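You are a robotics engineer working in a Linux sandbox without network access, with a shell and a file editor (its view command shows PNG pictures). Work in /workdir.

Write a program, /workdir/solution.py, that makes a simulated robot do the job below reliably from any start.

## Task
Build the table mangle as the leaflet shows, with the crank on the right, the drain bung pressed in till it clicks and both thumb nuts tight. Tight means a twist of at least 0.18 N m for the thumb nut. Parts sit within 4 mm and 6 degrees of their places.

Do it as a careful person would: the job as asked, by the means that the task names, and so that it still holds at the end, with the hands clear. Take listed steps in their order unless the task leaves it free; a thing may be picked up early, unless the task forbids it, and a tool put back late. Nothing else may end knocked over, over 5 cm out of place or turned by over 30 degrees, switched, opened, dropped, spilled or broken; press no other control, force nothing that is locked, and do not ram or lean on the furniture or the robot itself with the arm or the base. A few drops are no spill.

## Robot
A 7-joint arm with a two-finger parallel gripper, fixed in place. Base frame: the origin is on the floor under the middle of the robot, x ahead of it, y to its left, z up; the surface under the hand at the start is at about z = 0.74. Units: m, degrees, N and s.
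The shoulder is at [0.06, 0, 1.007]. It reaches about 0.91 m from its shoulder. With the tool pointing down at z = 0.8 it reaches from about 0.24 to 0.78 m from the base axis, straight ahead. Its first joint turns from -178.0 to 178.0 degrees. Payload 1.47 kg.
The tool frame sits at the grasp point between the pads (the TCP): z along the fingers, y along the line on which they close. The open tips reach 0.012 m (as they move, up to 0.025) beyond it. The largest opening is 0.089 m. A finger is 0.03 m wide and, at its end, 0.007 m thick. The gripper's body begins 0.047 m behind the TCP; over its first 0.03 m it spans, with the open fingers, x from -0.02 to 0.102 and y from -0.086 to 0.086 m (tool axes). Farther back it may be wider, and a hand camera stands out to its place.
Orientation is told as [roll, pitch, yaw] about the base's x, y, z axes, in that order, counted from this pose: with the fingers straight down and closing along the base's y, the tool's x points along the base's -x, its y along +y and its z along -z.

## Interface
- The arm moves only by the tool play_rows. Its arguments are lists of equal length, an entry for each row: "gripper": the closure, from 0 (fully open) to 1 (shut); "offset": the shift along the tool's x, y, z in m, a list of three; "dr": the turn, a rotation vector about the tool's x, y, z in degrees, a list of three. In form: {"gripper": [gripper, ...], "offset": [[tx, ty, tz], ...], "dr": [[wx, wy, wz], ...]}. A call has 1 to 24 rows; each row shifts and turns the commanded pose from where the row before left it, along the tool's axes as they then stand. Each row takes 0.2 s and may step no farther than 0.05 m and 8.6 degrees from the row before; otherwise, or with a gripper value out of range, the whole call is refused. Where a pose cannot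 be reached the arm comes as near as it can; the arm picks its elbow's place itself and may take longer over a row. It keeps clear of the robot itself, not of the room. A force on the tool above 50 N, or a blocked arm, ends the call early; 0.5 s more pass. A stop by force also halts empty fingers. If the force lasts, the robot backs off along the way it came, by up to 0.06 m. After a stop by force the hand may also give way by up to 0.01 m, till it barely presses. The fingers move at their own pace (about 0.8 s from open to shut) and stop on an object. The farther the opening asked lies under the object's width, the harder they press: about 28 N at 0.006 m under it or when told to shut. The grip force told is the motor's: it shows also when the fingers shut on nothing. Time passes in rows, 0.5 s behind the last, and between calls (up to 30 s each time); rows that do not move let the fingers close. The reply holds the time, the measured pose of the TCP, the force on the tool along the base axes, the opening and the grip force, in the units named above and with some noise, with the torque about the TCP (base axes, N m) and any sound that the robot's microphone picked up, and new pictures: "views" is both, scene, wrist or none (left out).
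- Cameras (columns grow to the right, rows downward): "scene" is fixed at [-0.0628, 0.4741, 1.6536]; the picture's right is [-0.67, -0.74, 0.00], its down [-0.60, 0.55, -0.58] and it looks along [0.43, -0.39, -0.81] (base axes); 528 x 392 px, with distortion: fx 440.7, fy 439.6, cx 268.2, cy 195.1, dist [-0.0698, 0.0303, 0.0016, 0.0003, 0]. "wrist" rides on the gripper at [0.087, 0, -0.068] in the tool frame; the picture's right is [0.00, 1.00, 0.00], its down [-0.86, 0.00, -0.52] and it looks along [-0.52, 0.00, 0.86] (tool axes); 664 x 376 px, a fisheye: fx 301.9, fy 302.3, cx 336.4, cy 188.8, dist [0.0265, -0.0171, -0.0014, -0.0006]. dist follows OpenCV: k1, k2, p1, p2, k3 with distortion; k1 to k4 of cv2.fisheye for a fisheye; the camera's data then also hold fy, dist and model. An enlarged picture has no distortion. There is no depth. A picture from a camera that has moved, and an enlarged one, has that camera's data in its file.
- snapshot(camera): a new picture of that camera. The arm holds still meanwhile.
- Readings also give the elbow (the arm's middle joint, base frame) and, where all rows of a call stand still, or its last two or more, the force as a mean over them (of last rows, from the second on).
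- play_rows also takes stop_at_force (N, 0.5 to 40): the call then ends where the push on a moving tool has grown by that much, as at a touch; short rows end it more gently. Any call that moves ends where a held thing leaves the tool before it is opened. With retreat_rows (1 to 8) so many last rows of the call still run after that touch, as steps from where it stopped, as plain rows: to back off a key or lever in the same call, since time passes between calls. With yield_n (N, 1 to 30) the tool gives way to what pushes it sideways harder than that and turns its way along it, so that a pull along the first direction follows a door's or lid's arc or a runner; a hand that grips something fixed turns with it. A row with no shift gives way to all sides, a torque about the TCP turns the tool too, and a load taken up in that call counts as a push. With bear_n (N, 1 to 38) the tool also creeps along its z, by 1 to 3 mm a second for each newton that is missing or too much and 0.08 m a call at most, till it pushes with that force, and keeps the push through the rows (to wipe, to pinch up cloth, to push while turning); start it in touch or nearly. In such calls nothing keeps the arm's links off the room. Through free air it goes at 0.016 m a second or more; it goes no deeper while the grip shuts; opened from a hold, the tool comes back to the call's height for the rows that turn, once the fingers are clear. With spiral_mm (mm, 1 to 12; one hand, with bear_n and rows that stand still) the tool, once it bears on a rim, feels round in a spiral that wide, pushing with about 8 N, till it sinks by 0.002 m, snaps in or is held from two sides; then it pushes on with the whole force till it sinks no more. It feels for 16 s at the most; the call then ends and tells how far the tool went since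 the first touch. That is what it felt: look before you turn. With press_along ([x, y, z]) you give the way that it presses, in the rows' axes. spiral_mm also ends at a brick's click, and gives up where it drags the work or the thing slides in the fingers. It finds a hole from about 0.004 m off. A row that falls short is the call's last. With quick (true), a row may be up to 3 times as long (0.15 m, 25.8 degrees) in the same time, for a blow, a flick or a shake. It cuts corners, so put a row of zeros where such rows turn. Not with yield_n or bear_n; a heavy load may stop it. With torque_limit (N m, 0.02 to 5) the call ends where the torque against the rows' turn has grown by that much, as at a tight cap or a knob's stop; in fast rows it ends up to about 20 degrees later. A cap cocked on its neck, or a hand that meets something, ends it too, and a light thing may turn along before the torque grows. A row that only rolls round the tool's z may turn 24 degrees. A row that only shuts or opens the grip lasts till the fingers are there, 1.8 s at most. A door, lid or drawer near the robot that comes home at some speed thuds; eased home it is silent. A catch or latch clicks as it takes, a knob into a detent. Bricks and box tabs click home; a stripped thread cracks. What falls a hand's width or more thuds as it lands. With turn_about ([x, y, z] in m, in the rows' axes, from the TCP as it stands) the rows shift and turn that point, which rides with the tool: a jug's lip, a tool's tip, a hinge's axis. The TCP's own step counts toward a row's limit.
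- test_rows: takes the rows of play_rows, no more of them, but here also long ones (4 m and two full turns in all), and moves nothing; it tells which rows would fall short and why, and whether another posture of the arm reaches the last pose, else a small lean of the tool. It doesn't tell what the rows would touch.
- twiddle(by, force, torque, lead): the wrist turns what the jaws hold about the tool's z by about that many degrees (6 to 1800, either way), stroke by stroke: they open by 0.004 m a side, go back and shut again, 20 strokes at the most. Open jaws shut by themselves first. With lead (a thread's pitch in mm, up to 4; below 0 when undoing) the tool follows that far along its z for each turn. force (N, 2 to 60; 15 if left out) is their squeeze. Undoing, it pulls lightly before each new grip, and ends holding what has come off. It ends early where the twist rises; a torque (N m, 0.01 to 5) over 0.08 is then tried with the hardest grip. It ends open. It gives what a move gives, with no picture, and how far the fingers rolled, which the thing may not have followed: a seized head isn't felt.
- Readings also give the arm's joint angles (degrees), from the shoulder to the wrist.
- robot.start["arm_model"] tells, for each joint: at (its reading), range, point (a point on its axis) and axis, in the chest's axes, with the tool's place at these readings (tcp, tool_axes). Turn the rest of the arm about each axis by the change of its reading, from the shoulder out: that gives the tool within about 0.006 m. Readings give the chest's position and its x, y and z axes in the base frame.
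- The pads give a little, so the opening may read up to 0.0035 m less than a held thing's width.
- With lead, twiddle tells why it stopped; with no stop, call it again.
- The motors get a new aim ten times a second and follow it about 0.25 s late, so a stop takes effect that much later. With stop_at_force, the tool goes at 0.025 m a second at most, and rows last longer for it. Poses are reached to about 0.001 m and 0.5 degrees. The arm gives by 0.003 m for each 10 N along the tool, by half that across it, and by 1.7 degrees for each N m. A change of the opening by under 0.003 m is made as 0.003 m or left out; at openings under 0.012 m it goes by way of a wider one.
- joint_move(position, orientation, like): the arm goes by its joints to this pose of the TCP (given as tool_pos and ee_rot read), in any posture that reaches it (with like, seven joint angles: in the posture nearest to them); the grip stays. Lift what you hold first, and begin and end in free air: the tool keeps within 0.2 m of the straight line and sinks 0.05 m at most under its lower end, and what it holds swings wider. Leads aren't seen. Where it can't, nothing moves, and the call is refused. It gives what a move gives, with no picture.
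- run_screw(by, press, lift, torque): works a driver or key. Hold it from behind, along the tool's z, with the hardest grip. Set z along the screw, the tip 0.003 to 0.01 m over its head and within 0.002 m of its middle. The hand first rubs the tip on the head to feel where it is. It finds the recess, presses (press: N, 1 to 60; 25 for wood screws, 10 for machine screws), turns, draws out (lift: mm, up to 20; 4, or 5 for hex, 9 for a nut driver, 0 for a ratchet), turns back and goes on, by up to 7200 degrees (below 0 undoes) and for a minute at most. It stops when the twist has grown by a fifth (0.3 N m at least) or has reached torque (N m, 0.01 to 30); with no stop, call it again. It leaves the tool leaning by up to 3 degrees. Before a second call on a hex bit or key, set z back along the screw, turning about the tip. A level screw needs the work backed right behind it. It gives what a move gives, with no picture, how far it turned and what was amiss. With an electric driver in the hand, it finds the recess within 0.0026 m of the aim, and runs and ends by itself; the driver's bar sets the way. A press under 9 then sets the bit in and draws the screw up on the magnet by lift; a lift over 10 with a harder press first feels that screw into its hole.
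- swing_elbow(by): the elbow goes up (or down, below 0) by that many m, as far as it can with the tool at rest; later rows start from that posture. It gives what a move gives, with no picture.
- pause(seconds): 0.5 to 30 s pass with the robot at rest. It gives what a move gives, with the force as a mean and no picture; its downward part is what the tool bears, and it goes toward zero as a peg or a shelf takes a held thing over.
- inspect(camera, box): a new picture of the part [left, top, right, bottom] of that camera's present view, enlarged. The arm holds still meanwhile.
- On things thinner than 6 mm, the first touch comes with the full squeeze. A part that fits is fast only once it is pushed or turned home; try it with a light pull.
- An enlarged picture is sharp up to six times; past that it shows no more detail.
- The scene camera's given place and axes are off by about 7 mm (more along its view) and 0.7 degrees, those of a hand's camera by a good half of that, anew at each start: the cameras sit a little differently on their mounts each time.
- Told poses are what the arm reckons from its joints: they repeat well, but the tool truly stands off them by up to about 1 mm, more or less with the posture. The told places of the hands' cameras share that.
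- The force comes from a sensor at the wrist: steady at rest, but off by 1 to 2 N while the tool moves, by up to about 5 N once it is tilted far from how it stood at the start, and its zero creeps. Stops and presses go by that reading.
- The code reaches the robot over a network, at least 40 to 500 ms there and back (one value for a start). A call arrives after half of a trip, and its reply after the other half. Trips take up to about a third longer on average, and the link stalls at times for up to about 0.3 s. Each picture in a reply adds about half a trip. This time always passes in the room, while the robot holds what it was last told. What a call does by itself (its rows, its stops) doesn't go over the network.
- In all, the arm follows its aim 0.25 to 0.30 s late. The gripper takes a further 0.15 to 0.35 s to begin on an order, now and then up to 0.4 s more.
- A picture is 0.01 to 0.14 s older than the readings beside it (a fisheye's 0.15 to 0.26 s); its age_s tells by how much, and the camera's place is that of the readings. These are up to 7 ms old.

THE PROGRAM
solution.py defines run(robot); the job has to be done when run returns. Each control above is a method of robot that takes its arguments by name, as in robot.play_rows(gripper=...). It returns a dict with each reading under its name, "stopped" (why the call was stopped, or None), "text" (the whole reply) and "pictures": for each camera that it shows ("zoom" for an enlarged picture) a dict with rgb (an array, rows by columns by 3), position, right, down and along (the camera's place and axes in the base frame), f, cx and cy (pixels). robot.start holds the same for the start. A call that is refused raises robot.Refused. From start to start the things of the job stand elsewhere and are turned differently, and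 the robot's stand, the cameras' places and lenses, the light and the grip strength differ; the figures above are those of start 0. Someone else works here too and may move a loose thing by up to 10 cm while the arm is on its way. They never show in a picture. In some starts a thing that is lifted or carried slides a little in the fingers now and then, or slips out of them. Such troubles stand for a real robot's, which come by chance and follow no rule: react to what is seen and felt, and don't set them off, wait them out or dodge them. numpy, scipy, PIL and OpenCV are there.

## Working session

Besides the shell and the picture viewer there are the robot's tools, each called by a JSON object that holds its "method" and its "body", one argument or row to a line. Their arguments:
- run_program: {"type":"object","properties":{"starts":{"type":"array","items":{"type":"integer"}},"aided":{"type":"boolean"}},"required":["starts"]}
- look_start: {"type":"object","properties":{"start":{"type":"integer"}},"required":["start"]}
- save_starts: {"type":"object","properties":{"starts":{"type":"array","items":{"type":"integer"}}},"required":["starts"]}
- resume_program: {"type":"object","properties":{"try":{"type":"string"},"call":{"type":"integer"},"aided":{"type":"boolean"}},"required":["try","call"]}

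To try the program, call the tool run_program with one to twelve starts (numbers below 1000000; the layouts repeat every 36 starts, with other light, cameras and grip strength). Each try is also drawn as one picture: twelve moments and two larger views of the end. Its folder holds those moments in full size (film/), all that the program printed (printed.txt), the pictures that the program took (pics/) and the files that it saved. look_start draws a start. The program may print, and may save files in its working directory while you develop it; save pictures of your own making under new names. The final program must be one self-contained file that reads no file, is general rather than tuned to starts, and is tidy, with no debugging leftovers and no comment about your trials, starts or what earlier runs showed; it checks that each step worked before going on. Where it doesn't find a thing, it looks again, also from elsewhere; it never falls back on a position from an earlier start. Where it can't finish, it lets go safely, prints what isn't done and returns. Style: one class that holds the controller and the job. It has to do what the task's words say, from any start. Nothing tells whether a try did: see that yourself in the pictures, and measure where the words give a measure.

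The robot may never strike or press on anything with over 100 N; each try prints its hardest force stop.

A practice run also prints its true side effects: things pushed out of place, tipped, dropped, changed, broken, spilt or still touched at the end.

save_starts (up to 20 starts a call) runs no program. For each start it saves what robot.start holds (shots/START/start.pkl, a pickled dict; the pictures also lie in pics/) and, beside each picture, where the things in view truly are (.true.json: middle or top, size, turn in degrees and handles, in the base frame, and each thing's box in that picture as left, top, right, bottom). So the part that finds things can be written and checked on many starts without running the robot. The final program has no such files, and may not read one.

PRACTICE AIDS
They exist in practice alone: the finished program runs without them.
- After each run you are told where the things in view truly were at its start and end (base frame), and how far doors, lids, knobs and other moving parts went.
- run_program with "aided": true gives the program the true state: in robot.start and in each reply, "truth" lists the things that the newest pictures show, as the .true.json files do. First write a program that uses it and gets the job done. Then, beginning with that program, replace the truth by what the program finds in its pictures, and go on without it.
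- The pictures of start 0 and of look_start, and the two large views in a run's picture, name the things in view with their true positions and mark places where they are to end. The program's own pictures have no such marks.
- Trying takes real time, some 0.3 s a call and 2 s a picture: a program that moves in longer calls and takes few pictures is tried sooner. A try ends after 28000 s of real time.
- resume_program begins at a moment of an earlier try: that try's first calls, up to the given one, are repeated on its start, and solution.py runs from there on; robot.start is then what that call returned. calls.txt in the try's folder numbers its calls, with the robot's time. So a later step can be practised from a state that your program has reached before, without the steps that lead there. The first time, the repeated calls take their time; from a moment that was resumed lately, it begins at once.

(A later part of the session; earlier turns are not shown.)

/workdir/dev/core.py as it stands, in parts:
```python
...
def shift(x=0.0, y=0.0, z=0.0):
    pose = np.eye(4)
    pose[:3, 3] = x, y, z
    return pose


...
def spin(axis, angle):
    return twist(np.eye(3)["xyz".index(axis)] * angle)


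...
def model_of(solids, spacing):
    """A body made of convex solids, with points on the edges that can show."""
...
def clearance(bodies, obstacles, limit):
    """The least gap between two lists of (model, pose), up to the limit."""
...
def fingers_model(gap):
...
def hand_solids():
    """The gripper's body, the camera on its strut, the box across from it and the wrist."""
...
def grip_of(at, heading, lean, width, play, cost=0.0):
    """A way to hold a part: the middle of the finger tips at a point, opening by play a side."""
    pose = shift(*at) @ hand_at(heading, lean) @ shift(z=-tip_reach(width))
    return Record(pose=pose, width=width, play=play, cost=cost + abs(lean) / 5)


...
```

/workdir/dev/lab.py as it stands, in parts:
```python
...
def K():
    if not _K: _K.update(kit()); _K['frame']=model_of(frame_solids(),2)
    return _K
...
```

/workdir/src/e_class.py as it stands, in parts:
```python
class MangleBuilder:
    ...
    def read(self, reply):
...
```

```bash
cd /workdir; sed -n 270,490p src/e_class.py; cat src/f_job.py
```

```text
        """Looks at a part's side from near, and turns its pose end for end if its mark says so."""
        kind = part.kind
        middle = apply(part.pose, kind.model.middle)
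        turn = (bearing_of(part.pose[:3, 2]) - bearing_of(middle)) % 180 - 90 if abs(part.pose[2, 2]) < 0.7 else 0
        view = self.look(middle, turn, -10, 200 + kind.model.radius, kind.model.radius + 25, insist=True)
        blockers, guesses = self.things(part), []
        for pose in (part.pose, part.pose @ kind.flip):
            pose = self.sight(kind, pose, [view], blockers, 4).pose
            guesses.append((search(kind.mark, pose, [view], (1, 1, 0, 0, 0, 0), blockers)[1], pose))
        self.guesses = guesses
        part.pose = max(guesses, key=lambda guess: guess[0])[1]

    # ------------------------------------------------------------ choosing grips

    def room(self, tool, gaps, part, pose):
        """The least gap round the hand, at these openings, on its way down to a part at a pose."""
        others = self.obstacles(part)
        models = [self.hand, *(fingers_model(round(min(gap, FULL_OPENING))) for gap in gaps)]
        under = lowest_point([(model, tool) for model in models]) - lowest_point([(part.kind.model, pose)])
        if pose[2, 3] - BOARD_HEIGHT < 12 and under < 1:
            return 0
        room = clearance([(self.hand, tool)], [(part.kind.model, pose)], 10)
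        room = clearance([(self.forearm, forearm_pose(tool))], others, room)
        for rise in (0, 15, 40, 80):
            room = clearance([(model, shift(z=rise) @ tool) for model in models], others, room)
            if room < 0:
                break
        return room

    def best_way(self, part, poses, grip, most_lift=0.0):
        """Of these equal poses of a part, the one where the hand holds it with the least trouble.

        The part may stay up to most_lift above the pose if the hand has no room lower down.
        """
        best, gaps = Record(cost=np.inf), (grip.width - 1, grip.width + 2 * grip.play)
        for toil, pose in sorted(((effort(pose @ grip.pose), pose) for pose in poses), key=lambda pair: pair[0]):
            if toil > 12 or toil + 1.5 > best.cost:
                break
            for lift in np.linspace(most_lift, 0, 1 + int(3 * most_lift ** 0.4)):
                raised = shift(z=lift) @ pose
                room = self.room(raised @ grip.pose, gaps, part, raised)
                if room < min(2, 0.8 + most_lift / 40):
                    break
                cost = toil + 4 * lift / max(most_lift, 1) + 8 / room
                if cost < best.cost:
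                    best = Record(cost=cost, pose=pose, lift=lift)
        return best

    def plan(self, parts, seat, grips, most_lift=0.0):
        """The part, the grip and the ways to take it up and to seat it that cost least."""
        best = Record(cost=np.inf)
        for grip in sorted(grips, key=lambda grip: grip.cost):
            takes = [(self.best_way(part, twins(part.kind, part.pose), grip), part)
                     for part in parts if grip.cost < best.cost]
            take, part = min(takes, key=lambda pair: pair[0].cost, default=(best, None))
            if grip.cost + take.cost < best.cost:
                put = self.best_way(part, twins(part.kind, self.frame @ seat), grip, most_lift)
                if grip.cost + take.cost + put.cost < best.cost:
                    best = Record(cost=grip.cost + take.cost + put.cost, part=part, grip=grip, take=take.pose,
                                  seat=inv(self.frame) @ put.pose, lift=put.lift)
        return best if np.isfinite(best.cost) else None

    def free_spots(self, part):
        """Spots of the board with room for a part, the handiest first."""
        middle, reach = apply(part.pose, part.kind.model.middle), part.kind.model.radius + 30
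        spots = [spot for spot in apply(self.frame, block(range(-360, 361, 30), range(-115, 151, 30), [0]))
                 if all(distance_to(model, apply(inv(pose), [spot + 5 * UP]), reach) >= reach
                        for model, pose in self.obstacles(part))]
        return sorted(spots, key=lambda spot: norm(spot - middle) + abs(norm(spot[:2]) - 480))

    def plan_move(self, part, grips):
        """A way to put a part where one of the grips can take it, or one that tips it toward upright."""
        kind, spots = part.kind, self.free_spots(part)[:30]
        ways = [(grip.cost - 30 * grip.tips + self.best_way(part, [part.pose], grip).cost, grip)
                for grip in moving_grips(kind, part.pose)]
        for _, grip in sorted((way for way in ways if way[0] < np.inf), key=lambda way: way[0])[:4]:
            onward = [(twin @ other.pose, other) for other in grips for twin in twins(kind, np.eye(4))]
            onward = [(pose, other) for pose, other in onward if abs((grip.rest @ pose)[2, 1]) < 0.1
                      and lowest_point([(self.hand, grip.rest @ pose),
                                        (fingers_model(round(other.width)), grip.rest @ pose)]) > 1][:2]
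            onward = onward or [(other.pose, other) for other in moving_grips(kind, grip.rest) if other.tips][:4]
            puts = [(effort(put @ grip.pose) + effort(put @ pose) + rank / 20, put, pose, other)
                    for rank, spot in enumerate(spots) for turn in range(0, 360, 20)
                    for put in [shift(*spot) @ spin("z", turn) @ grip.rest] for pose, other in onward]
            for cost, put, pose, other in sorted(puts, key=lambda put: put[0])[:300]:
                if (cost < 12 and self.room(put @ pose, (other.width, other.width + 16), part, put) > 4
                        and self.room(put @ grip.pose, (grip.width, grip.width + 12), part, put) > 4):
                    return Record(part=part, grip=grip, take=part.pose, put=put)
        raise RuntimeError(f"the hand has no room to take the {kind.name}")

    # ------------------------------------------------------------ taking and putting

    def pick(self, plan):
        """Takes the planned part, after a last look at it from just above."""
        part, grip, kind = plan.part, plan.grip, plan.part.kind
        self.opening = min(grip.width + 2 * grip.play, FULL_OPENING)
        top = -lowest_point([(kind.model, FINGERS_DOWN @ plan.take)])
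        depth = top - lowest_point([(fingers_model(round(grip.width)), plan.take @ grip.pose)])
        self.travel(within_reach(shift(z=depth + 35) @ plan.take @ grip.pose), still=3)
        view = self.picture(apply(plan.take, kind.model.middle), kind.model.radius + 14)
        found = self.sight(kind, plan.take, [view], self.things(part), 3)
        if found.merit < 0.25:
            self.forget(part)
            raise RuntimeError(f"the {kind.name} is not where it was")
        part.pose = found.pose
        self.settle(shift(z=depth + 4) @ part.pose @ grip.pose, 0.4 if grip.play < 3 else 0.8)
        if self.sink(self.tool[2, 3] - (part.pose @ grip.pose)[2, 3]) > 2:
            self.rise(depth + 20)
            self.forget(part)
            raise RuntimeError(f"the fingers met something at the {kind.name}")
        self.set_opening(grip.width - 8)
        if not -4 < self.gap - grip.width < 2.5:
            self.let_go(grip.width + 2 * grip.play, depth + 20)
            self.forget(part)
            raise RuntimeError(f"the fingers missed the {kind.name}")
        part.width, part.in_hand = self.gap, inv(self.tool) @ part.pose
        part.in_hand = self.squared(part, grip)
        self.held = part
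        self.rise(30)

    def squared(self, part, grip):
        """The part's pose in the hand once the pads have centred and squared it."""
        across = (part.in_hand @ grip.pose)[:3, 1]
        pivot = shift(*apply(part.in_hand @ grip.pose, [0, 0, tip_reach(grip.width)]))
        pose = nudged(part.in_hand, pivot, [0, 0, 0, *swing(across, np.array([0.0, 1, 0]))])
        return shift(y=-pivot[1, 3]) @ pose

    def check_hold(self, view):
        """Measures where the held part sits in the hand; it may have slid down or swung."""
        part, kind = self.held, self.held.kind
        pose, blockers = self.tool @ part.in_hand, self.things()
        axes = spin("z", bearing_of(self.tool[:3, 1]) - 90)
        found = fit(kind.model, pose, [view], (0.05, 0.5, 1, 0.1, 0.1, 0.2), blockers, axes, (10, 7, 5, 4, 3))
        loose = kind.name != "spring"
        slid, _ = search(kind.model, pose, [view], (4 * loose, 0.5, 8, 0, (12 if kind.small else 5) * loose, 0),
                         blockers, axes, kind.paint, rounds=7)
        slid = fit(kind.model, slid, [view], (loose, 0.5, 1.5, 0.3, 3 * loose, 0.3), blockers, axes)
        self.slid = slid, found
        if slid.support > found.support + 0.15:
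            found = slid
        if found.support > 0.35:
            part.in_hand = inv(self.tool) @ found.pose
        return found

    def check_frame(self, view):
        """Measures the frame anew; it stands loose on the board."""
        blockers = [(part.kind.model, self.tool @ part.in_hand if part is self.held else part.pose)
                    for part in self.parts]
        found = fit(self.frame_model, self.frame, [view], (1, 1, 0.4, 0, 0, 0.1), blockers, self.frame,
                    reaches=(9, 7, 5, 4, 3))
        if found.support > 0.45 and found.count > 80:
            for part in self.parts:
                if part.placed:
                    part.pose = found.pose @ inv(self.frame) @ part.pose
            self.frame = found.pose
        return found

    def let_go(self, opening, rise):
        if self.held:
            self.held.pose = self.tool @ self.held.in_hand
        self.held = None
        self.set_opening(opening)
        self.rise(rise)

    def move_aside(self, part, grips):
        """Puts a part where, and the way up that, one of the grips can take it better."""
        plan = self.plan_move(part, grips)
        self.pick(plan)
        self.travel(shift(z=25) @ plan.put @ inv(part.in_hand), still=3)
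        self.check_hold(self.picture(apply(self.tool @ part.in_hand, part.kind.model.middle),
                                     part.kind.model.radius + 14))
        self.settle(shift(z=6) @ plan.put @ inv(part.in_hand), 1.0)
        self.sink(9, force=3, pace=1)
        self.let_go(plan.grip.width + 12, 45)
        part.pose = plan.put

    def fetch(self, name, seat, grips, most_lift=0.0):
        """Finds a loose part of that name and takes it in a grip that suits the seat."""
        kind = self.kinds[name]
        for _ in range(4):
            self.find_parts([kind] if not self.loose(kind) else [])
            if not self.loose(kind):
                raise RuntimeError(f"the {name} was not found")
            self.review(self.look(np.mean([apply(part.pose, kind.model.middle) for part in self.loose(kind)], axis=0)))
            if kind.flip is not None and self.loose(kind):
                self.tell_ends(self.loose(kind)[0])
            plan = self.plan(self.loose(kind), seat, grips, most_lift)
            if plan:
                self.pick(plan)
                return plan
            if self.loose(kind):
                self.move_aside(self.loose(kind)[0], grips)
        raise RuntimeError(f"the {name} could not be taken")

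    def loose(self, kind):
        return [part for part in self.parts if part.kind is kind and not part.placed]

    def insert(self, plan, entry, force=6.0, slack=1.5):
        """Lowers the held part to its seat, which it first can touch from the entry height over it."""
        part = plan.part
        self.travel(within_reach(shift(z=entry + 14) @ self.frame @ plan.seat @ inv(part.in_hand)), still=3)
        for aside in ((0, 0), (0, 0), (1, 0), (-1, 0), (0, 1), (0, -1)):
            middle = apply(self.tool @ part.in_hand, part.kind.model.middle)
            view = self.picture(middle - 10 * UP, part.kind.model.radius + 30)
            self.check_hold(view)
            self.check_frame(view)
            goal = self.frame @ shift(*aside) @ plan.seat @ inv(part.in_hand)
            self.settle(shift(z=entry + 3) @ goal)
            beyond = 0.0 if plan.lift else 2.5
            if self.sink(self.tool[2, 3] - goal[2, 3] - plan.lift + beyond, force) < beyond + slack:
                return
            self.move(shift(z=goal[2, 3] + entry + 14 - self.aim[2, 3]) @ self.aim, pace=10, still=3)
        raise RuntimeError(f"the {part.kind.name} does not go in")

    def release(self, plan, rise):
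        """Leaves the held part at its seat and draws the hand up."""
        self.let_go(plan.grip.width + 2 * plan.grip.play, rise)
        plan.part.pose, plan.part.placed = self.frame @ plan.seat, True

    # ------------------------------------------------------------ the leaflet's steps

    def fit_pan(self):
        grips = [grip_of((x * ahead, 0, 7), heading, lean, 86, 1.4, abs(x + 26) / 5)
                 for (heading, ahead), x, lean in product(((0, 1), (180, -1)), (-26, -32), (0, -10, 10))]
        plan = self.fetch("pan", shift(z=13.5), grips)
        self.insert(plan, entry=POST_TOP - 13)
        self.release(plan, 40)

    def fit_bung(self):
        """The bung topples easily, so a steeply leaning hand takes it as it lies and sets it in."""
        pan = next(part for part in self.parts if part.kind.name == "pan")
        view = self.look(apply(pan.pose, [0, 0, 10]), 0, -25, 290, 120)
        self.check_frame(view)
        pan.pose = self.sight(pan.kind, pan.pose, [view], self.things(pan), 2).pose
        seat = inv(self.frame) @ pan.pose @ shift(*DRAIN, -0.5)
        plan = self.fetch("bung", seat, [grip_of((7, 0, 13.5), 0, 33, 17, 2.5)], most_lift=3)
        self.heard = ""
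        self.insert(plan, entry=4, slack=2.5)
        self.release(plan, 25)
        self.press_bung(plan.part)

    def press_bung(self, bung):
        """Presses the bung home with an edge of the shut finger tips, leaning away from the post."""
        pushes = []
        for lean in (15, 25, 35):
            push = grip_of((0, 0, 26), 0, lean, 0, 0)
            push.pose = push.pose @ shift(x=-15)
            way = self.best_way(bung, twins(bung.kind, bung.pose), push)
            if way.cost < np.inf:
                pushes.append((way.cost + push.cost, way.pose @ push.pose))
        goal = min(pushes, key=lambda push: push[0])[1]
        self.set_opening(0)
        self.travel(shift(z=12) @ goal)
        self.settle(shift(z=7) @ goal, 0.8)
        for force in (22, 40, 40):
            self.sink(self.tool[2, 3] - goal[2, 3] + 3 + force / 3, force, pace=1.5)
            if "snap" in self.heard:
                break
        self.rise(30)

    def fit_bearing(self, side):
        grips = [grip_of((0, y, 16), 90, lean, 25, play, abs(y) / 8 + 4 - play)
                 for y, lean, play in product((0, -6, 6), (0, -10, 10, -20, 20), (4, 2.5))]
        plan = self.fetch("bearing", shift(side * POST_X, 0, 50), grips, most_lift=64)
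        self.insert(plan, entry=POST_TOP - 50)
        self.release(plan, 100)

    def fit_roller(self, name, seat):
        grips = [grip_of((x * ahead, 0, -10), heading, lean, 44, 5, abs(x + 26) / 10)
                 for (heading, ahead), x, lean in product(((0, 1), (180, -1)), (-26, -15, 0), (0, -10, 10))]
        for grip in grips:
            grip.pose = inv(seat) @ shift(*seat[:3, 3]) @ grip.pose
        plan = self.fetch(name, seat, grips)
        self.insert(plan, entry=POST_TOP + 15 - seat[2, 3])
        self.release(plan, 60)

    def fit_block(self, side):
        grips = [grip_of((0, y, 14), 90, lean, 25, play, abs(y) / 4 + 4 - play)
                 for y, lean, play in product((0, -6, 6), (0, -10, 10, -20, 20), (4, 2.5))]
        plan = self.fetch("block", shift(side * POST_X, 0, 124), grips, most_lift=4)
        self.insert(plan, entry=POST_TOP - 124)
        self.release(plan, 60)

    def fit_spring(self, side):
        grips = [grip_of((x, 0, 16.5), 0, lean, 15.6, 3, abs(x) / 4) for x, lean in product((0, -5, 5), (0, -8, 8))]
        plan = self.fetch("spring", shift(side * POST_X, 0, 148), grips, most_lift=7.7)
        self.insert(plan, entry=POST_TOP - 148)
        self.release(plan, 40)

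    def fit_bar(self):
        grips = [grip_of((x, 0, 2), 0, lean, 56, 5, abs(x) / 10) for x, lean in product((0, 20, -20), (0, -10, 10))]
        plan = self.fetch("bar", shift(z=POST_TOP), grips)
        self.insert(plan, entry=STUD_TOP - POST_TOP)
        self.release(plan, 40)

    def fit_nut(self, side):
        grips = [grip_of((0, 0, 6), 0, lean, 29.5, play, 4 - play) for lean, play in product((0, -10, 10), (4, 2.5))]
        plan = self.fetch("nut", shift(side * POST_X, side * STUD_Y, STUD_TOP - 2), grips)
        self.insert(plan, entry=2, force=4, slack=3)
        for by in (360, 720, 1080, 1800, 1800):
            self.read(self.robot.twiddle(by=by, force=15, torque=0.26, lead=1.0))
            print(self.reply["text"].replace("\n", " / ") if by == 360 else self.reply["text"].split("\n")[-2:], self.reply["stopped"], self.F(self.tool), self.force, self.reply["time"])
            self.picture(apply(self.frame, [side * POST_X, side * STUD_Y, 195]), 40)
            if self.reply["stopped"]:
                break
        self.aim = self.tool
        self.release(plan, 40)

    def fit_guard(self):
        """Comes in from behind and leaning back, since the top bar is in the hand's way."""
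        grips = [grip_of((x, 0, 50), 0, lean, 5, 3, abs(x) / 15) for x, lean in product((0, 25, -25), (0, -10, 10))]
        plan = self.fetch("guard", shift(0, 85, 46) @ spin("x", -10), grips)
        part, behind = plan.part, plan.seat
        self.travel(self.frame @ behind @ inv(part.in_hand), still=3)
        self.move(self.frame @ shift(0, -27, -2) @ behind @ inv(part.in_hand), pace=10, still=3)
        view = self.picture(apply(self.tool @ part.in_hand, [0, 0, 10]), 120)
        self.check_hold(view)
        self.check_frame(view)
        self.settle(self.frame @ shift(0, -27.1, -3) @ behind @ inv(part.in_hand))
        self.sink(11, 4, 1.5, self.frame[:3, :3] @ [0, -0.06, -1])
        self.picture(apply(self.tool @ part.in_hand, [0, 0, 10]), 120)
        self.held = None
        self.set_opening(11)
        self.move(shift(*self.frame[:3, :3] @ [0, 2, 10]) @ self.aim, shift(*self.frame[:3, :3] @ [0, 25, 30]) @ self.aim, pace=8)
        part.pose, part.placed = self.frame @ shift(0, 58, 13), True
        self.look(apply(self.frame, [0, 58, 40]), 0, 10, 300, 130)

    def steps(self):
        return [("the drip pan", self.fit_pan, ()),
                ("the drain bung", self.fit_bung, ()),
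                ("the left bearing", self.fit_bearing, (-1,)),
                ("the right bearing", self.fit_bearing, (1,)),
                ("the crank roller", self.fit_roller, ("crank roller", shift(z=69) @ spin("x", -20))),
                ("the plain roller", self.fit_roller, ("plain roller", shift(z=113))),
                ("the left pressure block", self.fit_block, (-1,)),
                ("the right pressure block", self.fit_block, (1,)),
                ("the left spring", self.fit_spring, (-1,)),
                ("the right spring", self.fit_spring, (1,)),
                ("the top bar", self.fit_bar, ()),
                ("the left thumb nut", self.fit_nut, (-1,)),
                ("the right thumb nut", self.fit_nut, (1,)),
                ("the splash guard", self.fit_guard, ())]
```

```bash
cd /workdir; cat dev/h_log.py dev/build.sh dev/resume.sh dev/ed.py dev/show.py dev/lab.py dev/t4.py dev/t5.py; ls runs
```

```text
import pickle, time, traceback
def fmt(T): return '[%s | %s]'%(' '.join('%.1f'%x for x in T[:3,3]),' '.join('%.1f'%x for x in turn_of(T)))
class Dev(MangleBuilder):
    npic=0
    def log(self,*a): print('%5.0f'%self.reply['time'],*a)
    def F(self,T): return fmt(inv(self.frame)@T)
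    def picture(self,point,radius):
        v=super().picture(point,radius); self.npic+=1; v.n=self.npic
        self.shots.append(dict(n=self.npic,pose=v.pose,tool=self.tool,gap=self.gap,frame=self.frame,held=self.held and (self.held.kind.name,self.held.in_hand),parts=[(p.kind.name,p.pose,p.placed) for p in self.parts if p is not self.held]))
        return v
    def play(self,*a,**k):
        s=super().play(*a,**k)
        t=self.reply['text']
        extra=[l for l in t.split('\n') if l.split(':')[0] not in ('time','tool_pos','ee_rot','ft_force','torque','finger_gap','grip_force','joint angles','elbow','chest position','chest axes','mean force',"joints allow a turn about the tool's z of") and 'as much as was asked' not in l]
        if extra: self.log('   ROBOT',' / '.join(extra)[:300])
        return s
    def sink(self,depth,*a,**k):
        r=super().sink(depth,*a,**k); self.log('   sink %.1f left %.1f'%(depth,r),'F',self.force,self.held and self.F(self.tool@self.held.in_hand) or ''); return r
    def settle(self,goal,*a):
        t=self.reply['time'];super().settle(goal,*a)
        if norm(goal[:2,3]-self.tool[:2,3])>0.5: self.log('   settle',(goal[:3,3]-self.tool[:3,3]).round(1),round(self.reply['time']-t))
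    def plan(self,*a,**k):
        t=time.time();p=super().plan(*a,**k)
        self.log('  plan',p and ('cost %.1f lift %.1f take %s grip %s'%(p.cost,p.lift,self.F(p.take),fmt(p.grip.pose))),'%.1fs'%(time.time()-t)); return p
    def plan_move(self,part,grips):
        t=time.time();p=super().plan_move(part,grips); self.log('  move aside',self.F(p.take),'->',self.F(p.put),'grip',fmt(p.grip.pose),'%.1fs'%(time.time()-t)); return p
    def pick(self,plan):
        super().pick(plan); self.log('  picked pic',self.npic,'moved',fmt(inv(plan.take)@plan.part.pose),'gap %.1f'%self.gap,'F',self.force,'J',[round(j) for j in self.reply['joint angles']])
    def check_hold(self,view):
        h=self.held.in_hand;f=super().check_hold(view);m=shift(*self.held.kind.model.middle)
        d=inv(self.tool)@f.pose
        self.log('   hold pic',view.n,'%.2f'%f.support,f.count,((d@m)[:3,3]-(h@m)[:3,3]).round(1),turn_of(d@inv(h)).round(1),'alt %.2f/%.2f'%(self.slid[1].support,self.slid[0].support),((inv(self.tool)@self.slid[0].pose@m)[:3,3]-(h@m)[:3,3]).round(1),turn_of(inv(self.tool)@self.slid[0].pose@inv(h)).round(0)); return f
    def check_frame(self,view):
        F=self.frame;f=super().check_frame(view); self.log('   frame %.2f'%f.support,f.count,fmt(inv(F)@f.pose)); return f
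    def tell_ends(self,part):
        super().tell_ends(part); self.log('  ends pic',self.npic,[(round(a,2),self.F(p)) for a,p in self.guesses])
    def forget(self,part):
        self.log('  FORGET',part.kind.name,self.F(part.pose),'pic',self.npic); super().forget(part)
    def take_stock(self,views,kinds,fallen=False):
        t=time.time();n=len(self.parts);super().take_stock(views,kinds,fallen)
        self.log('  stock',fallen,[p.kind.name+self.F(p.pose) for p in self.parts[n:]] if n else len(self.parts),'missing',[k.name for k in kinds if self.missing(k)],'%.1fs'%(time.time()-t))
class Counted:
    def __init__(self,robot): self.r=robot; self.n=0; self.start=robot.start; self.Refused=robot.Refused
    def __getattr__(self,name):
        def call(**k):
            self.n+=1; return getattr(self.r,name)(**k)
        return call
def run(robot):
    import sys
    robot=Counted(robot)
    b=Dev(robot); b.shots=[]; t=time.time(); first=0
    try:
        if RESUME:
            S=pickle.load(open('/workdir/runs/%s/state_%d.pkl'%RESUME,'rb')); first=RESUME[1]; robot.n=S.pop('n')
            b.parts=[Record(**dict(p,kind=b.kinds[p['kind']])) for p in S.pop('parts')]; b.__dict__.update(S)
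        else:
            views=b.find_frame(); b.log('frame',fmt(b.frame),'mount',fmt(b.mount))
            b.find_parts(list(b.kinds.values()),views)
        for i,(name,step,args) in list(enumerate(b.steps()))[first:LAST]:
            pickle.dump(dict(n=robot.n,parts=[dict(p.__dict__,kind=p.kind.name) for p in b.parts],**{k:getattr(b,k) for k in ('frame','mount','wide','camera','opening','aim')}),open('state_%d.pkl'%i,'wb'))
            b.log('==',i,name,'call',robot.n,'real %.0f'%(time.time()-t))
            for k in range(2):
                try: step(*args); break
                except RuntimeError as e:
                    b.log('TROUBLE',e)
                    if b.held or k==1: raise
        b.look(apply(b.frame,[0,0,90]),0,20,330)
    except Exception: traceback.print_exc(file=sys.stdout)
    pickle.dump(b.shots,open('shots.pkl','wb'))
RESUME=None; LAST=99
#!/bin/bash
# usage: build.sh harness.py  (no argument: the final program)
cd /workdir; cat src/[a-y]_*.py > dev/core.py
if [ -n "$1" ]; then cat dev/core.py dev/$1 > solution.py; else cat dev/core.py src/z_run.py > solution.py; fi
python3 -m py_compile solution.py && python3 -m pyflakes solution.py 2>/dev/null | head; wc -l solution.py
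#!/bin/bash
# usage: resume.sh RUN STEP [LAST]; builds solution.py to go on from that step, prints the call
cd /workdir; dev/build.sh h_log.py; d=$(basename $(ls -d runs/$1*|head -1))
echo "RESUME=('$d',$2); LAST=${3:-99}" >> solution.py; grep "== $2 " runs/$d/printed.txt; echo $d
def sub(f,a,b,n=1):
    f='/workdir/'+f; s=open(f).read(); assert s.count(a)>=1,(f,a); open(f,'w').write(s.replace(a,b) if n==0 else s.replace(a,b,n))
def cut(f,a,b,new):
    """replace from the start of a up to the start of b"""
    f='/workdir/'+f; s=open(f).read(); i=s.index(a); j=s.index(b,i+1) if b else len(s); open(f,'w').write(s[:i]+new+s[j:])
A,B,C,D,E,F,H='src/a_geometry.py','src/b_models.py','src/c_vision.py','src/d_arm.py','src/e_class.py','src/f_job.py','dev/h_log.py'
# usage: show.py RUN n1,n2,... [cols] [size] [gamma]; a number with r after it is shown raw
exec(open('/workdir/dev/lab.py').read())
a=sys.argv;V=shots(int(a[1]) if a[1].isdigit() else a[1])
sheet([over(V[int(n.rstrip('r'))],float(a[5]) if len(a)>5 else 0.8,not n.endswith('r')) for n in a[2].split(',')],int(a[3]) if len(a)>3 else 3,int(a[4]) if len(a)>4 else 500)
import sys,time,pickle,json,glob,os
exec(''.join(open(f).read() for f in sorted(glob.glob('/workdir/src/[a-y]_*.py'))))
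def pic(p):
    d=json.load(open(p+'.json'));d['rgb']=cv2.imread(p+'.png')[...,::-1].copy();v=view_of(d);v.rgb=d['rgb'];return v
def survey(d):
    S=pickle.load(open(d+'/survey.pkl','rb'));V=[pic(f[:-4]) for f in sorted(glob.glob(d+'/pics/*zoom.png'))]
    if len(V)>len(S['views']): del V[11]
    for v,s in zip(V,S['views']):
        v.pose=v.told@S['mount'];v.tool=s['tool'];v.gap=s.get('gap',88.8);v.fingers=[(fingers_model(round(max(v.gap,0))),v.tool)]
    return S,V
def draw(v,items,blockers=(),im=None,col=(0,255,0),gamma=1):
    if im is None: im=(255*(v.rgb[...,::-1]/255)**gamma).astype(np.uint8).copy()
    for m,T in items:
        P,_,_=outline(v,m,T,blockers,3000)
        for u in project(v,P): cv2.circle(im,tuple(int(round(a*16)) for a in u),10,col,-1,cv2.LINE_AA,4)
    return im
def sheet(ims,cols=3,size=None,path='/tmp/a.png',flip=False):
    if size: ims=[cv2.resize(i,(size,size),interpolation=cv2.INTER_AREA) for i in ims]
    if flip: ims=[i[::-1,::-1] for i in ims]
    while len(ims)%cols: ims.append(np.zeros_like(ims[0]))
    cv2.imwrite(path,np.vstack([np.hstack(ims[i:i+cols]) for i in range(0,len(ims),cols)]))
NAMES={'drip pan':'pan','crank roller':'crank roller','plain roller':'plain roller','bronze bearing':'bearing','pressure block':'block','pressure spring':'spring','top bar':'bar','splash guard':'guard','thumb nut':'nut','drain bung':'bung'}
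def truth(n):
    t={(x['name'],tuple(x['centre'])):x for c in ('scene','wrist') for x in json.load(open(f'/workdir/shots/{n%36}/pics/000_{c}.true.json'))['things']}
    return [dict(x,name=NAMES[x['name']],c=np.array(x['centre'])*1000) for x in t.values() if x['name'] in NAMES]
def runs(): return [(int(d.split('start')[1]),d) for d in sorted(glob.glob('/workdir/runs/01[01]_*'))]
def shots(d):
    d=glob.glob('/workdir/runs/%03d_*'%d)[0] if isinstance(d,int) else glob.glob('/workdir/runs/'+d)[0]
    S=pickle.load(open(d+'/shots.pkl','rb'));F=sorted(glob.glob(d+'/pics/*zoom.png'),key=lambda f:int(os.path.basename(f).split('_')[0]));F=F[len(F)-len(S):];V={}
    for s,f in zip(S,F):
        v=pic(f[:-4]);v.pose=s['pose'];v.s=s;v.tool=s['tool'];v.fingers=[(fingers_model(round(max(s['gap'],0))),v.tool)];V[s['n']]=v
    return V
_K={}
def K():
    if not _K: _K.update(kit()); _K['frame']=model_of(frame_solids(),2)
    return _K
def over(v,gamma=0.8,lines=True):
    s=v.s;k=K();items=[(k['frame'],s['frame'])]+[(k[n].model,p) for n,p,_ in s['parts']]
    held=[(k[s['held'][0]].model,s['tool']@s['held'][1])] if s['held'] else []
    im=draw(v,[],gamma=gamma)
    if lines:
        for i,it in enumerate(items+held): im=draw(v,[it],[o for j,o in enumerate(items+held) if j!=i],im,(0,255,0) if i<len(items) else (0,255,255))
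    cv2.putText(im,str(s['n']),(5,22),0,0.8,(255,0,255),2);return im
from lab import *
K=kit();FM=model_of(frame_solids(),2)
def turns_for(kind,rest,turn):
    if not kind.small: return [turn,turn+180] if kind.period==360 else [turn]
    if abs(rest[2,2])>0.9: return range(0,kind.period or 1,30)
    return range(0,360,30)
def detect(views,F):
    grid=apply(F,np.dstack([*np.meshgrid(np.arange(-399,400,3.),np.arange(-144,187,3.)),np.zeros((111,267))]))
    out=[];bl=[(FM,F)]
    for name in ('bar','pan','plain roller','crank roller','guard','block','nut','bearing','bung','spring'):
        kind=K[name];got=0
        rests=kind.rests[:2] if kind.name in('bung','crank roller') else kind.rests[:1]
        mid=apply(rests[0],kind.model.middle)[2]
        for spot,turn in paint_spots(views,kind,rests[0],grid+[0,0,mid],bl,kind.count+(5 if kind.small else 1)):
            vs=sorted(views,key=lambda v:-unhidden(v,spot+block((-9,9),(-9,9),[0]),bl).sum()+norm(project(v,spot)/v.size-0.5))[:3]
            G=[]
            for rest in rests:
                for t in turns_for(kind,rest,turn):
                    ax=spin('z',bearing_of(F[:3,0])+t);T=shift(spot[0],spot[1],F[2,3]+kind.slack[0]/2)@ax@rest
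                    sp=(7,7,0,0,0,18) if kind.small else (35 if 'crank' in kind.name else 15,15,kind.slack[0]/2,*kind.slack[1:],7)
                    G.append((*search(kind.model,T,vs,sp,bl,ax,kind.paint,rounds=3 if kind.small else 7),ax))
            R=[]
            for T,sc,ax in sorted(G,key=lambda g:-g[1])[:2]:
                T,sc=search(kind.model,T,vs,(2,2,0,0,0,5) if kind.small else (4,3,kind.slack[0]/2,*np.array(kind.slack[1:])/2,1),bl,ax,kind.paint,rounds=3)
                R.append((fit(kind.model,T,vs,(3,3,0.3+kind.slack[0],*kind.slack[1:],5),bl,ax,reaches=(7,5,4,3,3)),sc))
            r,sc=max(R,key=lambda r:r[0].support)
            out.append((kind,r.pose,sc,r.support))
            if r.support>0.68 and kind.name!='spring' or r.support>0.7:
                bl.append((kind.model,r.pose));got+=1
                if got==kind.count: break
    return out
if __name__=='__main__':
  for n,d in runs():
    S,V=survey(d);V=V[:9]if '011' in d else V[:8];V=V[:-3]+V[-1:]+[V[-3]];t=time.time();out=detect(V,S['frame']);tr=truth(n);line=[];hit=set()
    for kind,T,sc,su in out:
        c=apply(T,kind.model.middle);m=[(norm(x['c']-c),i) for i,x in enumerate(tr) if x['name']==kind.name];e,i=min(m)
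        if e<8: hit.add(i)
        line.append(f"{'' if e<8 else '!'}{kind.name[:3]} {sc:.2f}/{su:.2f}"+(f" e{e:.0f}" if 2.5<e<30 else ''))
    print(n,round(time.time()-t),'MISS',[x['name'] for i,x in enumerate(tr) if i not in hit],' '.join(line))
    if n in(9,33): sheet([draw(V[i],[(k.model,T) for k,T,sc,su in out if su>0.5],[(FM,S['frame'])]) for i in (5,-1,-2)],3,path=f'/tmp/c{n}.png',flip=True)
exec(open('/workdir/dev/lab.py').read())
class R: start=pickle.load(open('/workdir/shots/0/start.pkl','rb'))
class Stop(Exception): pass
class B(MangleBuilder):
    def fetch(s,name,seat,grips,most_lift=0):
        t=time.time();p=s.plan(s.loose(s.kinds[name]),seat,grips,most_lift)
        print(name,'%.1fs'%(time.time()-t),p and (p.cost,p.lift,turn_of(p.seat).round(),turn_of(p.grip.pose).round(),p.grip.pose[:3,3]))
        p.part.pose=s.frame@p.seat;p.part.placed=True
        raise Stop
b=B(R); S=pickle.load(open('/workdir/runs/016_start0/state_2.pkl','rb'))
b.parts=[Record(**dict(p,kind=b.kinds[p['kind']])) for p in S.pop('parts')]; b.__dict__.update(S)
for name,step,args in b.steps()[2:]:
    try: step(*args)
    except Stop: pass
002_start1
004_start0
005_start0
006_start0
007_start0
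008_start0
009_start0
010_start16
010_start32
011_start10
011_start11
011_start28
011_start3
011_start33
011_start8
011_start9
012_start0
013_start0
014_start0
015_start0
016_start0
017_start0
018_start0
```

```bash
cd /workdir; ls runs/004_start0/pics runs/005_start0/pics runs/018_start0 runs/018_start0/pics; cat runs/018_start0/printed.txt | cut -c1-260
```

```text
runs/004_start0/pics:
000_scene.json
000_scene.png
000_wrist.json
000_wrist.png
001_wrist.json
001_wrist.png
002_wrist.json
002_wrist.png
003_zoom.json
003_zoom.png
004_zoom.json
004_zoom.png
005_zoom.json
005_zoom.png
006_wrist.json
006_wrist.png
008_zoom.json
008_zoom.png
009_zoom.json
009_zoom.png
010_zoom.json
010_zoom.png
011_wrist.json
011_wrist.png
012_zoom.json
012_zoom.png
013_zoom.json
013_zoom.png
014_zoom.json
014_zoom.png

runs/005_start0/pics:
000_scene.json
000_scene.png
000_wrist.json
000_wrist.png
001_wrist.json
001_wrist.png
002_wrist.json
002_wrist.png
003_zoom.json
003_zoom.png
004_zoom.json
004_zoom.png
005_zoom.json
005_zoom.png
006_zoom.json
006_zoom.png

runs/018_start0:
calls.txt
film
film.png
pics
printed.txt
shots.pkl
solution.py
state_10.pkl
state_11.pkl
state_12.pkl
state_13.pkl
state_8.pkl
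state_9.pkl

runs/018_start0/pics:
281_zoom.json
281_zoom.png
284_zoom.json
284_zoom.png
296_zoom.json
296_zoom.png
309_zoom.json
309_zoom.png
311_zoom.json
311_zoom.png
319_zoom.json
319_zoom.png
330_zoom.json
330_zoom.png
332_zoom.json
332_zoom.png
344_zoom.json
344_zoom.png
356_zoom.json
356_zoom.png
358_zoom.json
358_zoom.png
365_zoom.json
365_zoom.png
372_zoom.json
372_zoom.png
375_zoom.json
375_zoom.png
378_zoom.json
378_zoom.png
380_zoom.json
380_zoom.png
385_zoom.json
385_zoom.png
387_zoom.json
387_zoom.png
396_zoom.json
396_zoom.png
406_zoom.json
406_zoom.png
409_zoom.json
409_zoom.png
412_zoom.json
412_zoom.png
414_zoom.json
414_zoom.png
419_zoom.json
419_zoom.png
421_zoom.json
421_zoom.png
435_zoom.json
435_zoom.png
  449 == 8 the left spring call 238 real 0
  452   plan cost 11.5 lift 7.7 take [259.3 -25.0 -0.4 | 0.0 0.0 -20.1] grip [0.0 0.0 41.5 | 180.0 0.0 0.0] 2.6s
  470    sink 8.4 left 0.0 F [0.2 0.5 0.4] 
  474   picked pic 2 moved [-0.3 -0.2 -0.0 | 0.0 0.0 -0.1] gap 15.6 F [0.7 0.3 0. ] J [-16, 2, -19, 142, 1, 36, 74]
  478    hold pic 3 0.69 121 [-0.  -0.1  0.1] [ 0. -0. -0.] alt 0.69/0.69 [-0. -0. -0.] [ 0. -0. -0.]
  478    frame 0.92 160 [0.0 -0.2 -0.1 | 0.0 0.0 0.0]
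  488    settle [ 0.6 -0.5  0.1] 9
  490    sink 18.2 left 0.0 F [0.2 0.3 0.4] [-105.1 0.2 155.1 | 0.2 0.0 74.8]
  493 == 9 the right spring call 264 real 57
  496   plan cost 11.6 lift 7.7 take [169.0 106.0 -0.3 | 0.0 0.0 -1.5] grip [0.0 0.0 41.5 | 180.0 0.0 0.0] 2.3s
  506    sink 8.5 left 0.0 F [0.5 0.5 0.4] 
  509   picked pic 5 moved [-0.3 0.0 -0.4 | 0.0 0.0 -1.3] gap 15.1 F [0.3 0.6 0.5] J [6, 15, -23, 126, 9, 41, 69]
  513    hold pic 6 0.71 89 [ 0.   0.6 -1. ] [ 0.3  0.  -0. ] alt 0.41/0.71 [ 0.   0.6 -1. ] [ 0.  0. -0.]
  513    frame 0.90 267 [0.1 -0.1 -0.0 | 0.0 0.0 -0.0]
  523    sink 18.7 left 0.0 F [0.6 0.5 0.2] [105.2 0.2 155.2 | -0.1 0.2 74.9]
  527 == 10 the top bar call 284 real 107
  531   plan cost 1.6 lift 0.0 take [-275.4 120.4 8.8 | 0.1 -0.8 -180.0] grip [0.0 0.0 23.3 | 180.0 0.0 0.0] 0.0s
  543    sink 14.7 left 0.0 F [0.5 0.4 0.5] 
  547   picked pic 8 moved [-0.5 -0.1 -0.3 | -0.3 -0.2 0.0] gap 55.9 F [ 0.6  0.2 -0.7] J [29, 28, 4, 106, -2, 46, -56]
  554    hold pic 9 0.97 248 [ 0.  -0.7  0.2] [ 0. -0.  0.] alt 0.97/0.98 [ 1.8 -0.7  0. ] [ 0. -0.  0.]
  554    frame 0.00 0 [0.0 0.0 0.0 | 0.0 0.0 0.0]
  565    sink 29.0 left 2.3 F [1.1 3.4 0.4] [-0.5 0.1 170.8 | 0.2 0.0 0.0]
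  568 == 11 the left thumb nut call 308 real 171
  572   plan cost 1.6 lift 0.0 take [360.2 85.4 -0.1 | 0.0 0.0 -9.7] grip [0.0 0.0 30.6 | 180.0 0.0 0.0] 0.1s
  579    sink 14.6 left 0.0 F [0.6 0.1 0.6] 
  583   picked pic 11 moved [0.1 -0.5 0.2 | 0.0 0.0 -5.7] gap 28.8 F [0.6 0.4 0.1] J [-4, 32, -37, 108, 25, 48, 51]
  588    hold pic 12 0.55 255 [-0.  -0.5  0. ] [ 0. -0. -0.] alt 0.55/0.57 [-1.1 -0.5  1. ] [ 0. -1. -0.]
  588    frame 0.81 21 [-0.1 0.5 0.0 | 0.0 0.0 -0.0]
  594    sink 7.7 left 0.0 F [ 0.9  0.8 -0.2] [-105.1 -20.5 189.9 | 0.1 0.0 14.9]
time: 622.3 / tool_pos: [0.39, 0.1346, 0.9677] / ee_rot: [0.2, -0.3, 105.1] / ft_force: [0.6, 0.1, 0.7] / mean force: [0.78, 0.2, 0.35] / torque: [0.0, 0.1, -0.02] / finger_gap: 0.0432 / grip_force: 0.0 / joint angles: [11.9, -22.1, 9.2, 138.4, 4.2, 63.7, 93.4
['fingers rolled: 720.0', 'strokes: 5'] None [-105.3 -20.8 216.3 | -178.2 -23.8 1.8] [0.37 0.45 0.44] 674.4
['fingers rolled: 980.0', 'strokes: 6'] None [-105.4 -21.5 213.3 | -151.4 97.2 0.8] [0.29 0.44 0.48] 739.6
['strokes: 3', 'stopped: the twist at the wrist rose to the torque asked for'] the twist at the wrist rose to the torque asked for [-105.7 -21.1 213.1 | -167.7 -64.4 0.2] [0.16 0.43 0.58] 764.0
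  768 == 12 the right thumb nut call 334 real 681
  771   plan cost 2.2 lift 0.0 take [230.9 104.3 -0.1 | 0.0 0.0 48.1] grip [0.0 0.0 30.6 | 180.0 0.0 0.0] 0.1s
  777    settle [-0.7 -0.3  0.3] 3
  779    sink 13.9 left 0.0 F [0.4 0.3 0.5] 
  782   picked pic 18 moved [-0.2 -0.2 0.1 | 0.0 0.0 -0.5] gap 29.5 F [ 0.6  0.7 -0.4] J [-12, 19, -13, 121, 6, 40, 14]
  786    hold pic 19 0.54 276 [ 0.  -0.7 -0.2] [-0. -0.  0.] alt 0.54/0.56 [ 0.8 -0.7 -0.9] [-0.  1.  0.]
  786    frame 0.89 246 [0.2 -0.0 -0.1 | 0.0 0.0 -0.0]
  796    settle [ 0.3  0.8 -0.1] 9
  797    sink 7.6 left 0.0 F [1.4 0.8 0.5] [105.4 20.3 190.4 | -0.2 -0.2 0.1]
time: 824.4 / tool_pos: [0.4309, -0.0752, 0.9692] / ee_rot: [0.3, 0.1, 89.7] / ft_force: [0.5, 0.5, 0.8] / mean force: [0.61, 0.5, 0.15] / torque: [-0.06, 0.06, -0.02] / finger_gap: 0.0444 / grip_force: 0.0 / joint angles: [-11.5, -17.3, 0.1, 134.2, -0.1, 63.3
['fingers rolled: 720.0', 'strokes: 5'] None [103.8 20.4 218.6 | 178.9 -0.6 -0.3] [-0.02  0.28  0.97] 874.9
['fingers rolled: 980.0', 'strokes: 6'] None [104.8 20.4 215.6 | 135.6 -115.9 0.1] [ 0.27 -0.22  0.97] 937.8
['strokes: 4', 'stopped: the twist at the wrist rose to the torque asked for'] the twist at the wrist rose to the torque asked for [104.7 20.4 214.8 | 119.3 134.2 -2.3] [-0.09  0.12  0.73] 971.7
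  975 == 13 the splash guard call 364 real 1208
  978   plan cost 1.6 lift 0.0 take [269.1 161.3 0.3 | 5.7 0.7 0.1] grip [0.0 0.0 74.7 | 180.0 0.0 0.0] 0.0s
  993    sink 16.7 left 0.0 F [0.1 0.3 0.2] 
  997   picked pic 25 moved [-0.9 -0.2 0.7 | -0.0 -0.2 0.0] gap 5.3 F [-0.2  0.5 -0.3] J [-6, 22, -22, 110, 16, 45, 53]
 1002    hold pic 26 0.57 316 [ 0.  -1.3  0.4] [-0.  -0.1  0.7] alt 0.57/0.68 [ 0.2 -1.9  6.7] [0. 1. 0.]
 1002    frame 0.72 313 [0.1 0.5 -0.0 | 0.0 0.0 0.0]
 1011 TROUBLE the arm fell short
Traceback (most recent call last):
  File "solution.py", line 1369, in run
    try: step(*args); break
         ~~~~^^^^^^^
  File "solution.py", line 1281, in fit_guard
    self.settle(self.frame @ shift(0, -27.1, -3) @ behind @ inv(part.in_hand))
    ~~~~~~~~~~~^^^^^^^^^^^^^^^^^^^^^^^^^^^^^^^^^^^^^^^^^^^^^^^^^^^^^^^^^^^^^^^
  File "solution.py", line 1326, in settle
    t=self.reply['time'];super().settle(goal,*a)
                         ~~~~~~~~~~~~~~^^^^^^^^^
  File "solution.py", line 798, in settle
    self.move(aside @ aim, aside @ aim, aim, still=2)
    ~~~~~~~~~^^^^^^^^^^^^^^^^^^^^^^^^^^^^^^^^^^^^^^^^
  File "solution.py", line 753, in move
    raise RuntimeError(stopped or "the arm fell short")
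RuntimeError: the arm fell short
```

```bash
cd /workdir; python3 -c "
import cv2,numpy as np,glob
F=['runs/004_start0/pics/%03d_zoom.png'%i for i in (3,4,5,8,9,10)]
I=[cv2.resize(cv2.imread(f),(600,600)) for f in F]
cv2.imwrite('/tmp/a.png',np.vstack([np.hstack(I[:3]),np.hstack(I[3:])]))
"
```

```text
(no output)
```

View /tmp/a.png

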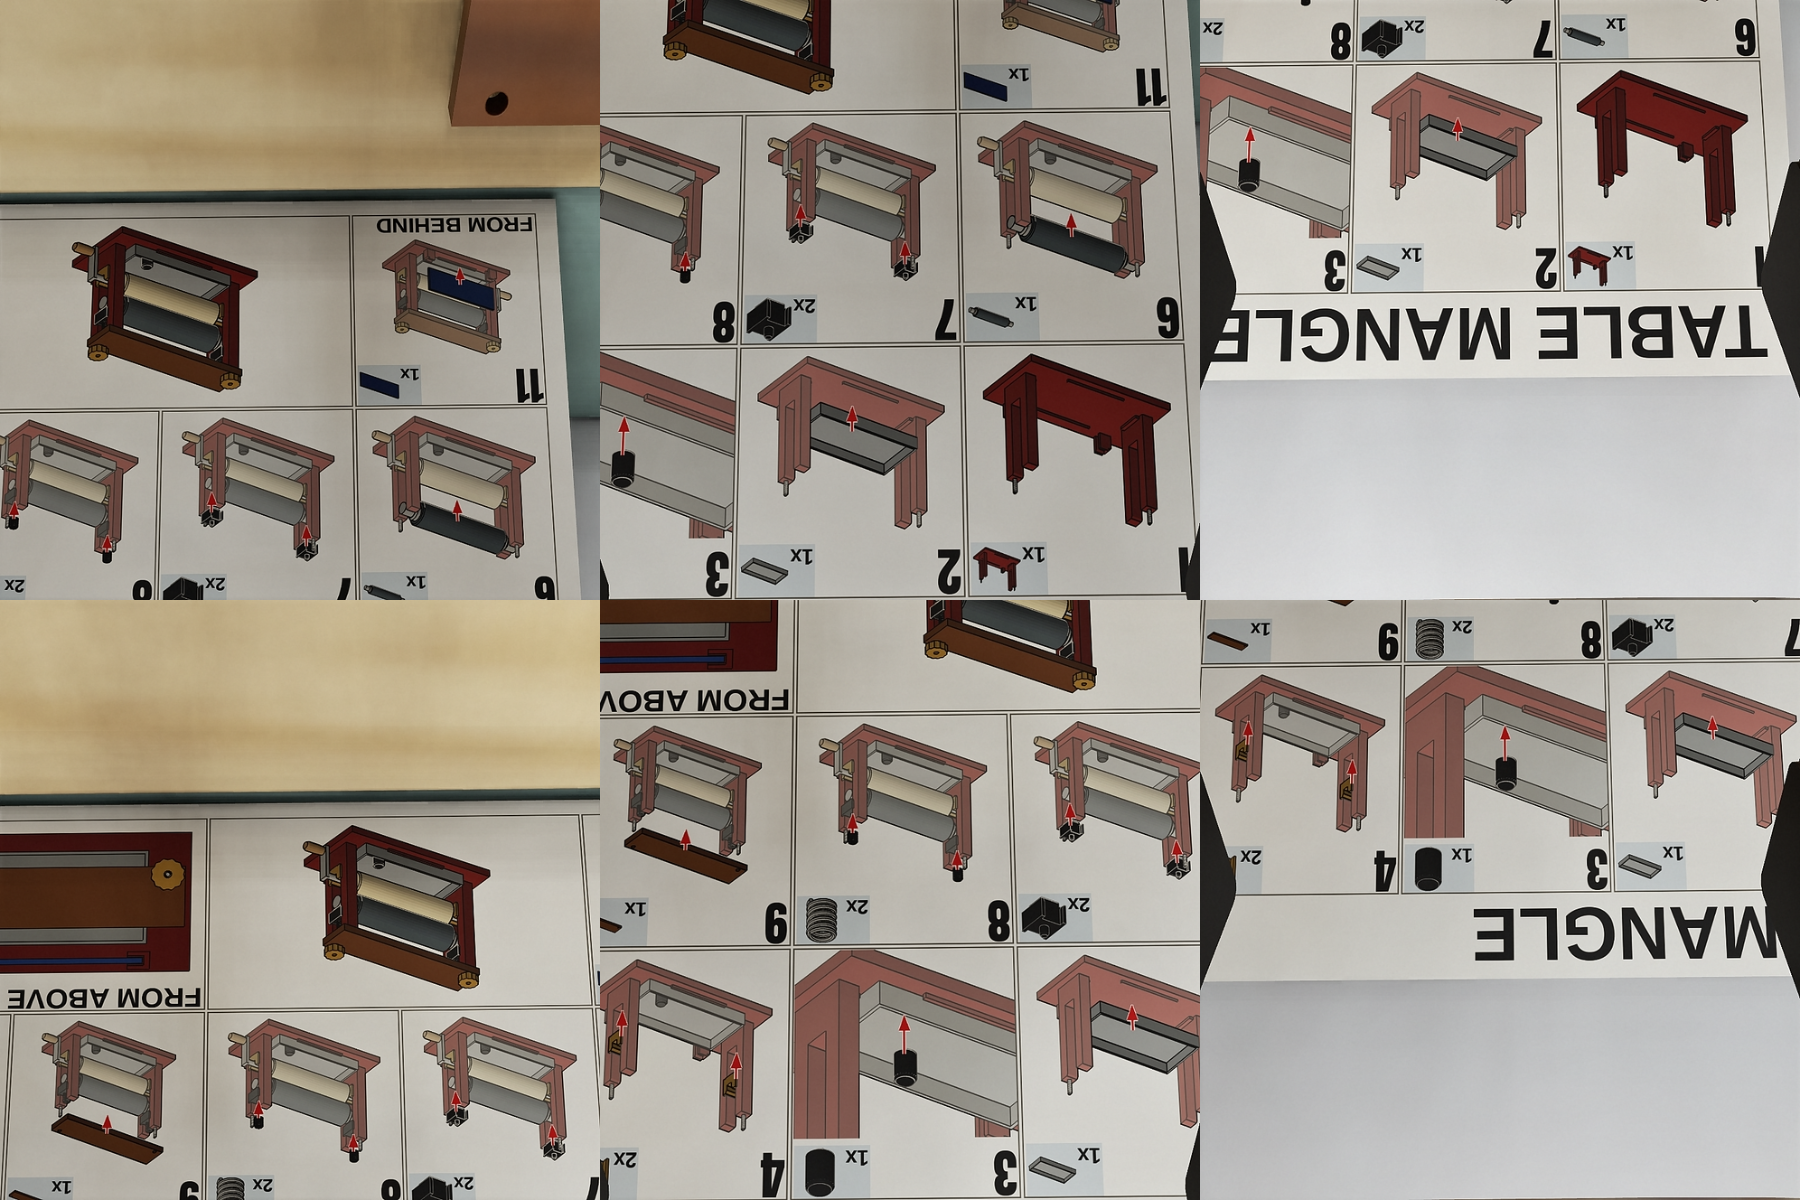

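```bash
cd /workdir; cat > dev/t7.py <<'E'
exec(open('/workdir/dev/lab.py').read())
k=K();hand=model_of(hand_solids(),3)
obs=[(k['frame'],np.eye(4)),(k['bar'].model,shift(z=171)),(k['plain roller'].model,shift(z=113)),(k['crank roller'].model,shift(z=69)@spin('x',-90)),(k['nut'].model,shift(105,20.5,183)),(k['nut'].model,shift(-105,-20.5,183))]
for h in (50,53):
  for gap in (5,12):
    print('grip z',h,'gap',gap)
    for z in (44,40,36,32,28):
        row=[]
        for lean in (8,10,11,12,14,16):
            T=shift(0,57.9,z)@spin('x',-lean)@grip_of((0,0,h),0,0,5,3).pose
            row.append('%5.1f'%clearance([(hand,T),(fingers_model(gap),T)],obs,20))
        print(z,*row)
E
python3 dev/t7.py; python3 dev/show.py 18 25,26 2 700
```

```text
grip z 50 gap 5
44  -5.4  -1.5   0.5   2.1   5.6   9.9
40  -4.3  -0.3   1.8   3.1   6.2   9.9
36  -3.3   0.8   2.8   4.1   7.4  10.0
32  -2.2   1.9   3.7   5.1   8.6  11.3
28  -1.3   2.9   4.7   6.1   9.8  12.5
grip z 50 gap 12
44  -6.0  -4.9  -3.0  -1.2   2.4   6.5
40  -6.0  -3.4  -1.5   0.4   3.7   6.8
36  -6.0  -2.0  -0.0   1.6   5.0   7.6
32  -4.7  -0.5   1.5   2.8   6.3   8.9
28  -3.4   0.9   2.7   4.0   7.6  10.3
grip z 53 gap 5
44  -5.8  -1.9   0.1   1.9   6.1  10.1
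40  -4.7  -0.7   1.4   2.7   6.3  10.8
36  -3.7   0.6   2.4   3.7   7.2  10.8
32  -2.6   1.8   3.3   4.7   8.3  11.0
28  -1.5   2.8   4.3   5.9   9.4  12.2
grip z 53 gap 12
44  -6.0  -4.2  -2.4  -1.3   3.1   7.7
40  -6.0  -4.0  -2.1  -0.2   3.1   7.6
36  -6.0  -2.6  -0.6   1.1   4.5   7.7
32  -5.3  -1.1   0.9   2.3   5.7   8.7
28  -4.0   0.3   2.1   3.5   7.0  10.0
```

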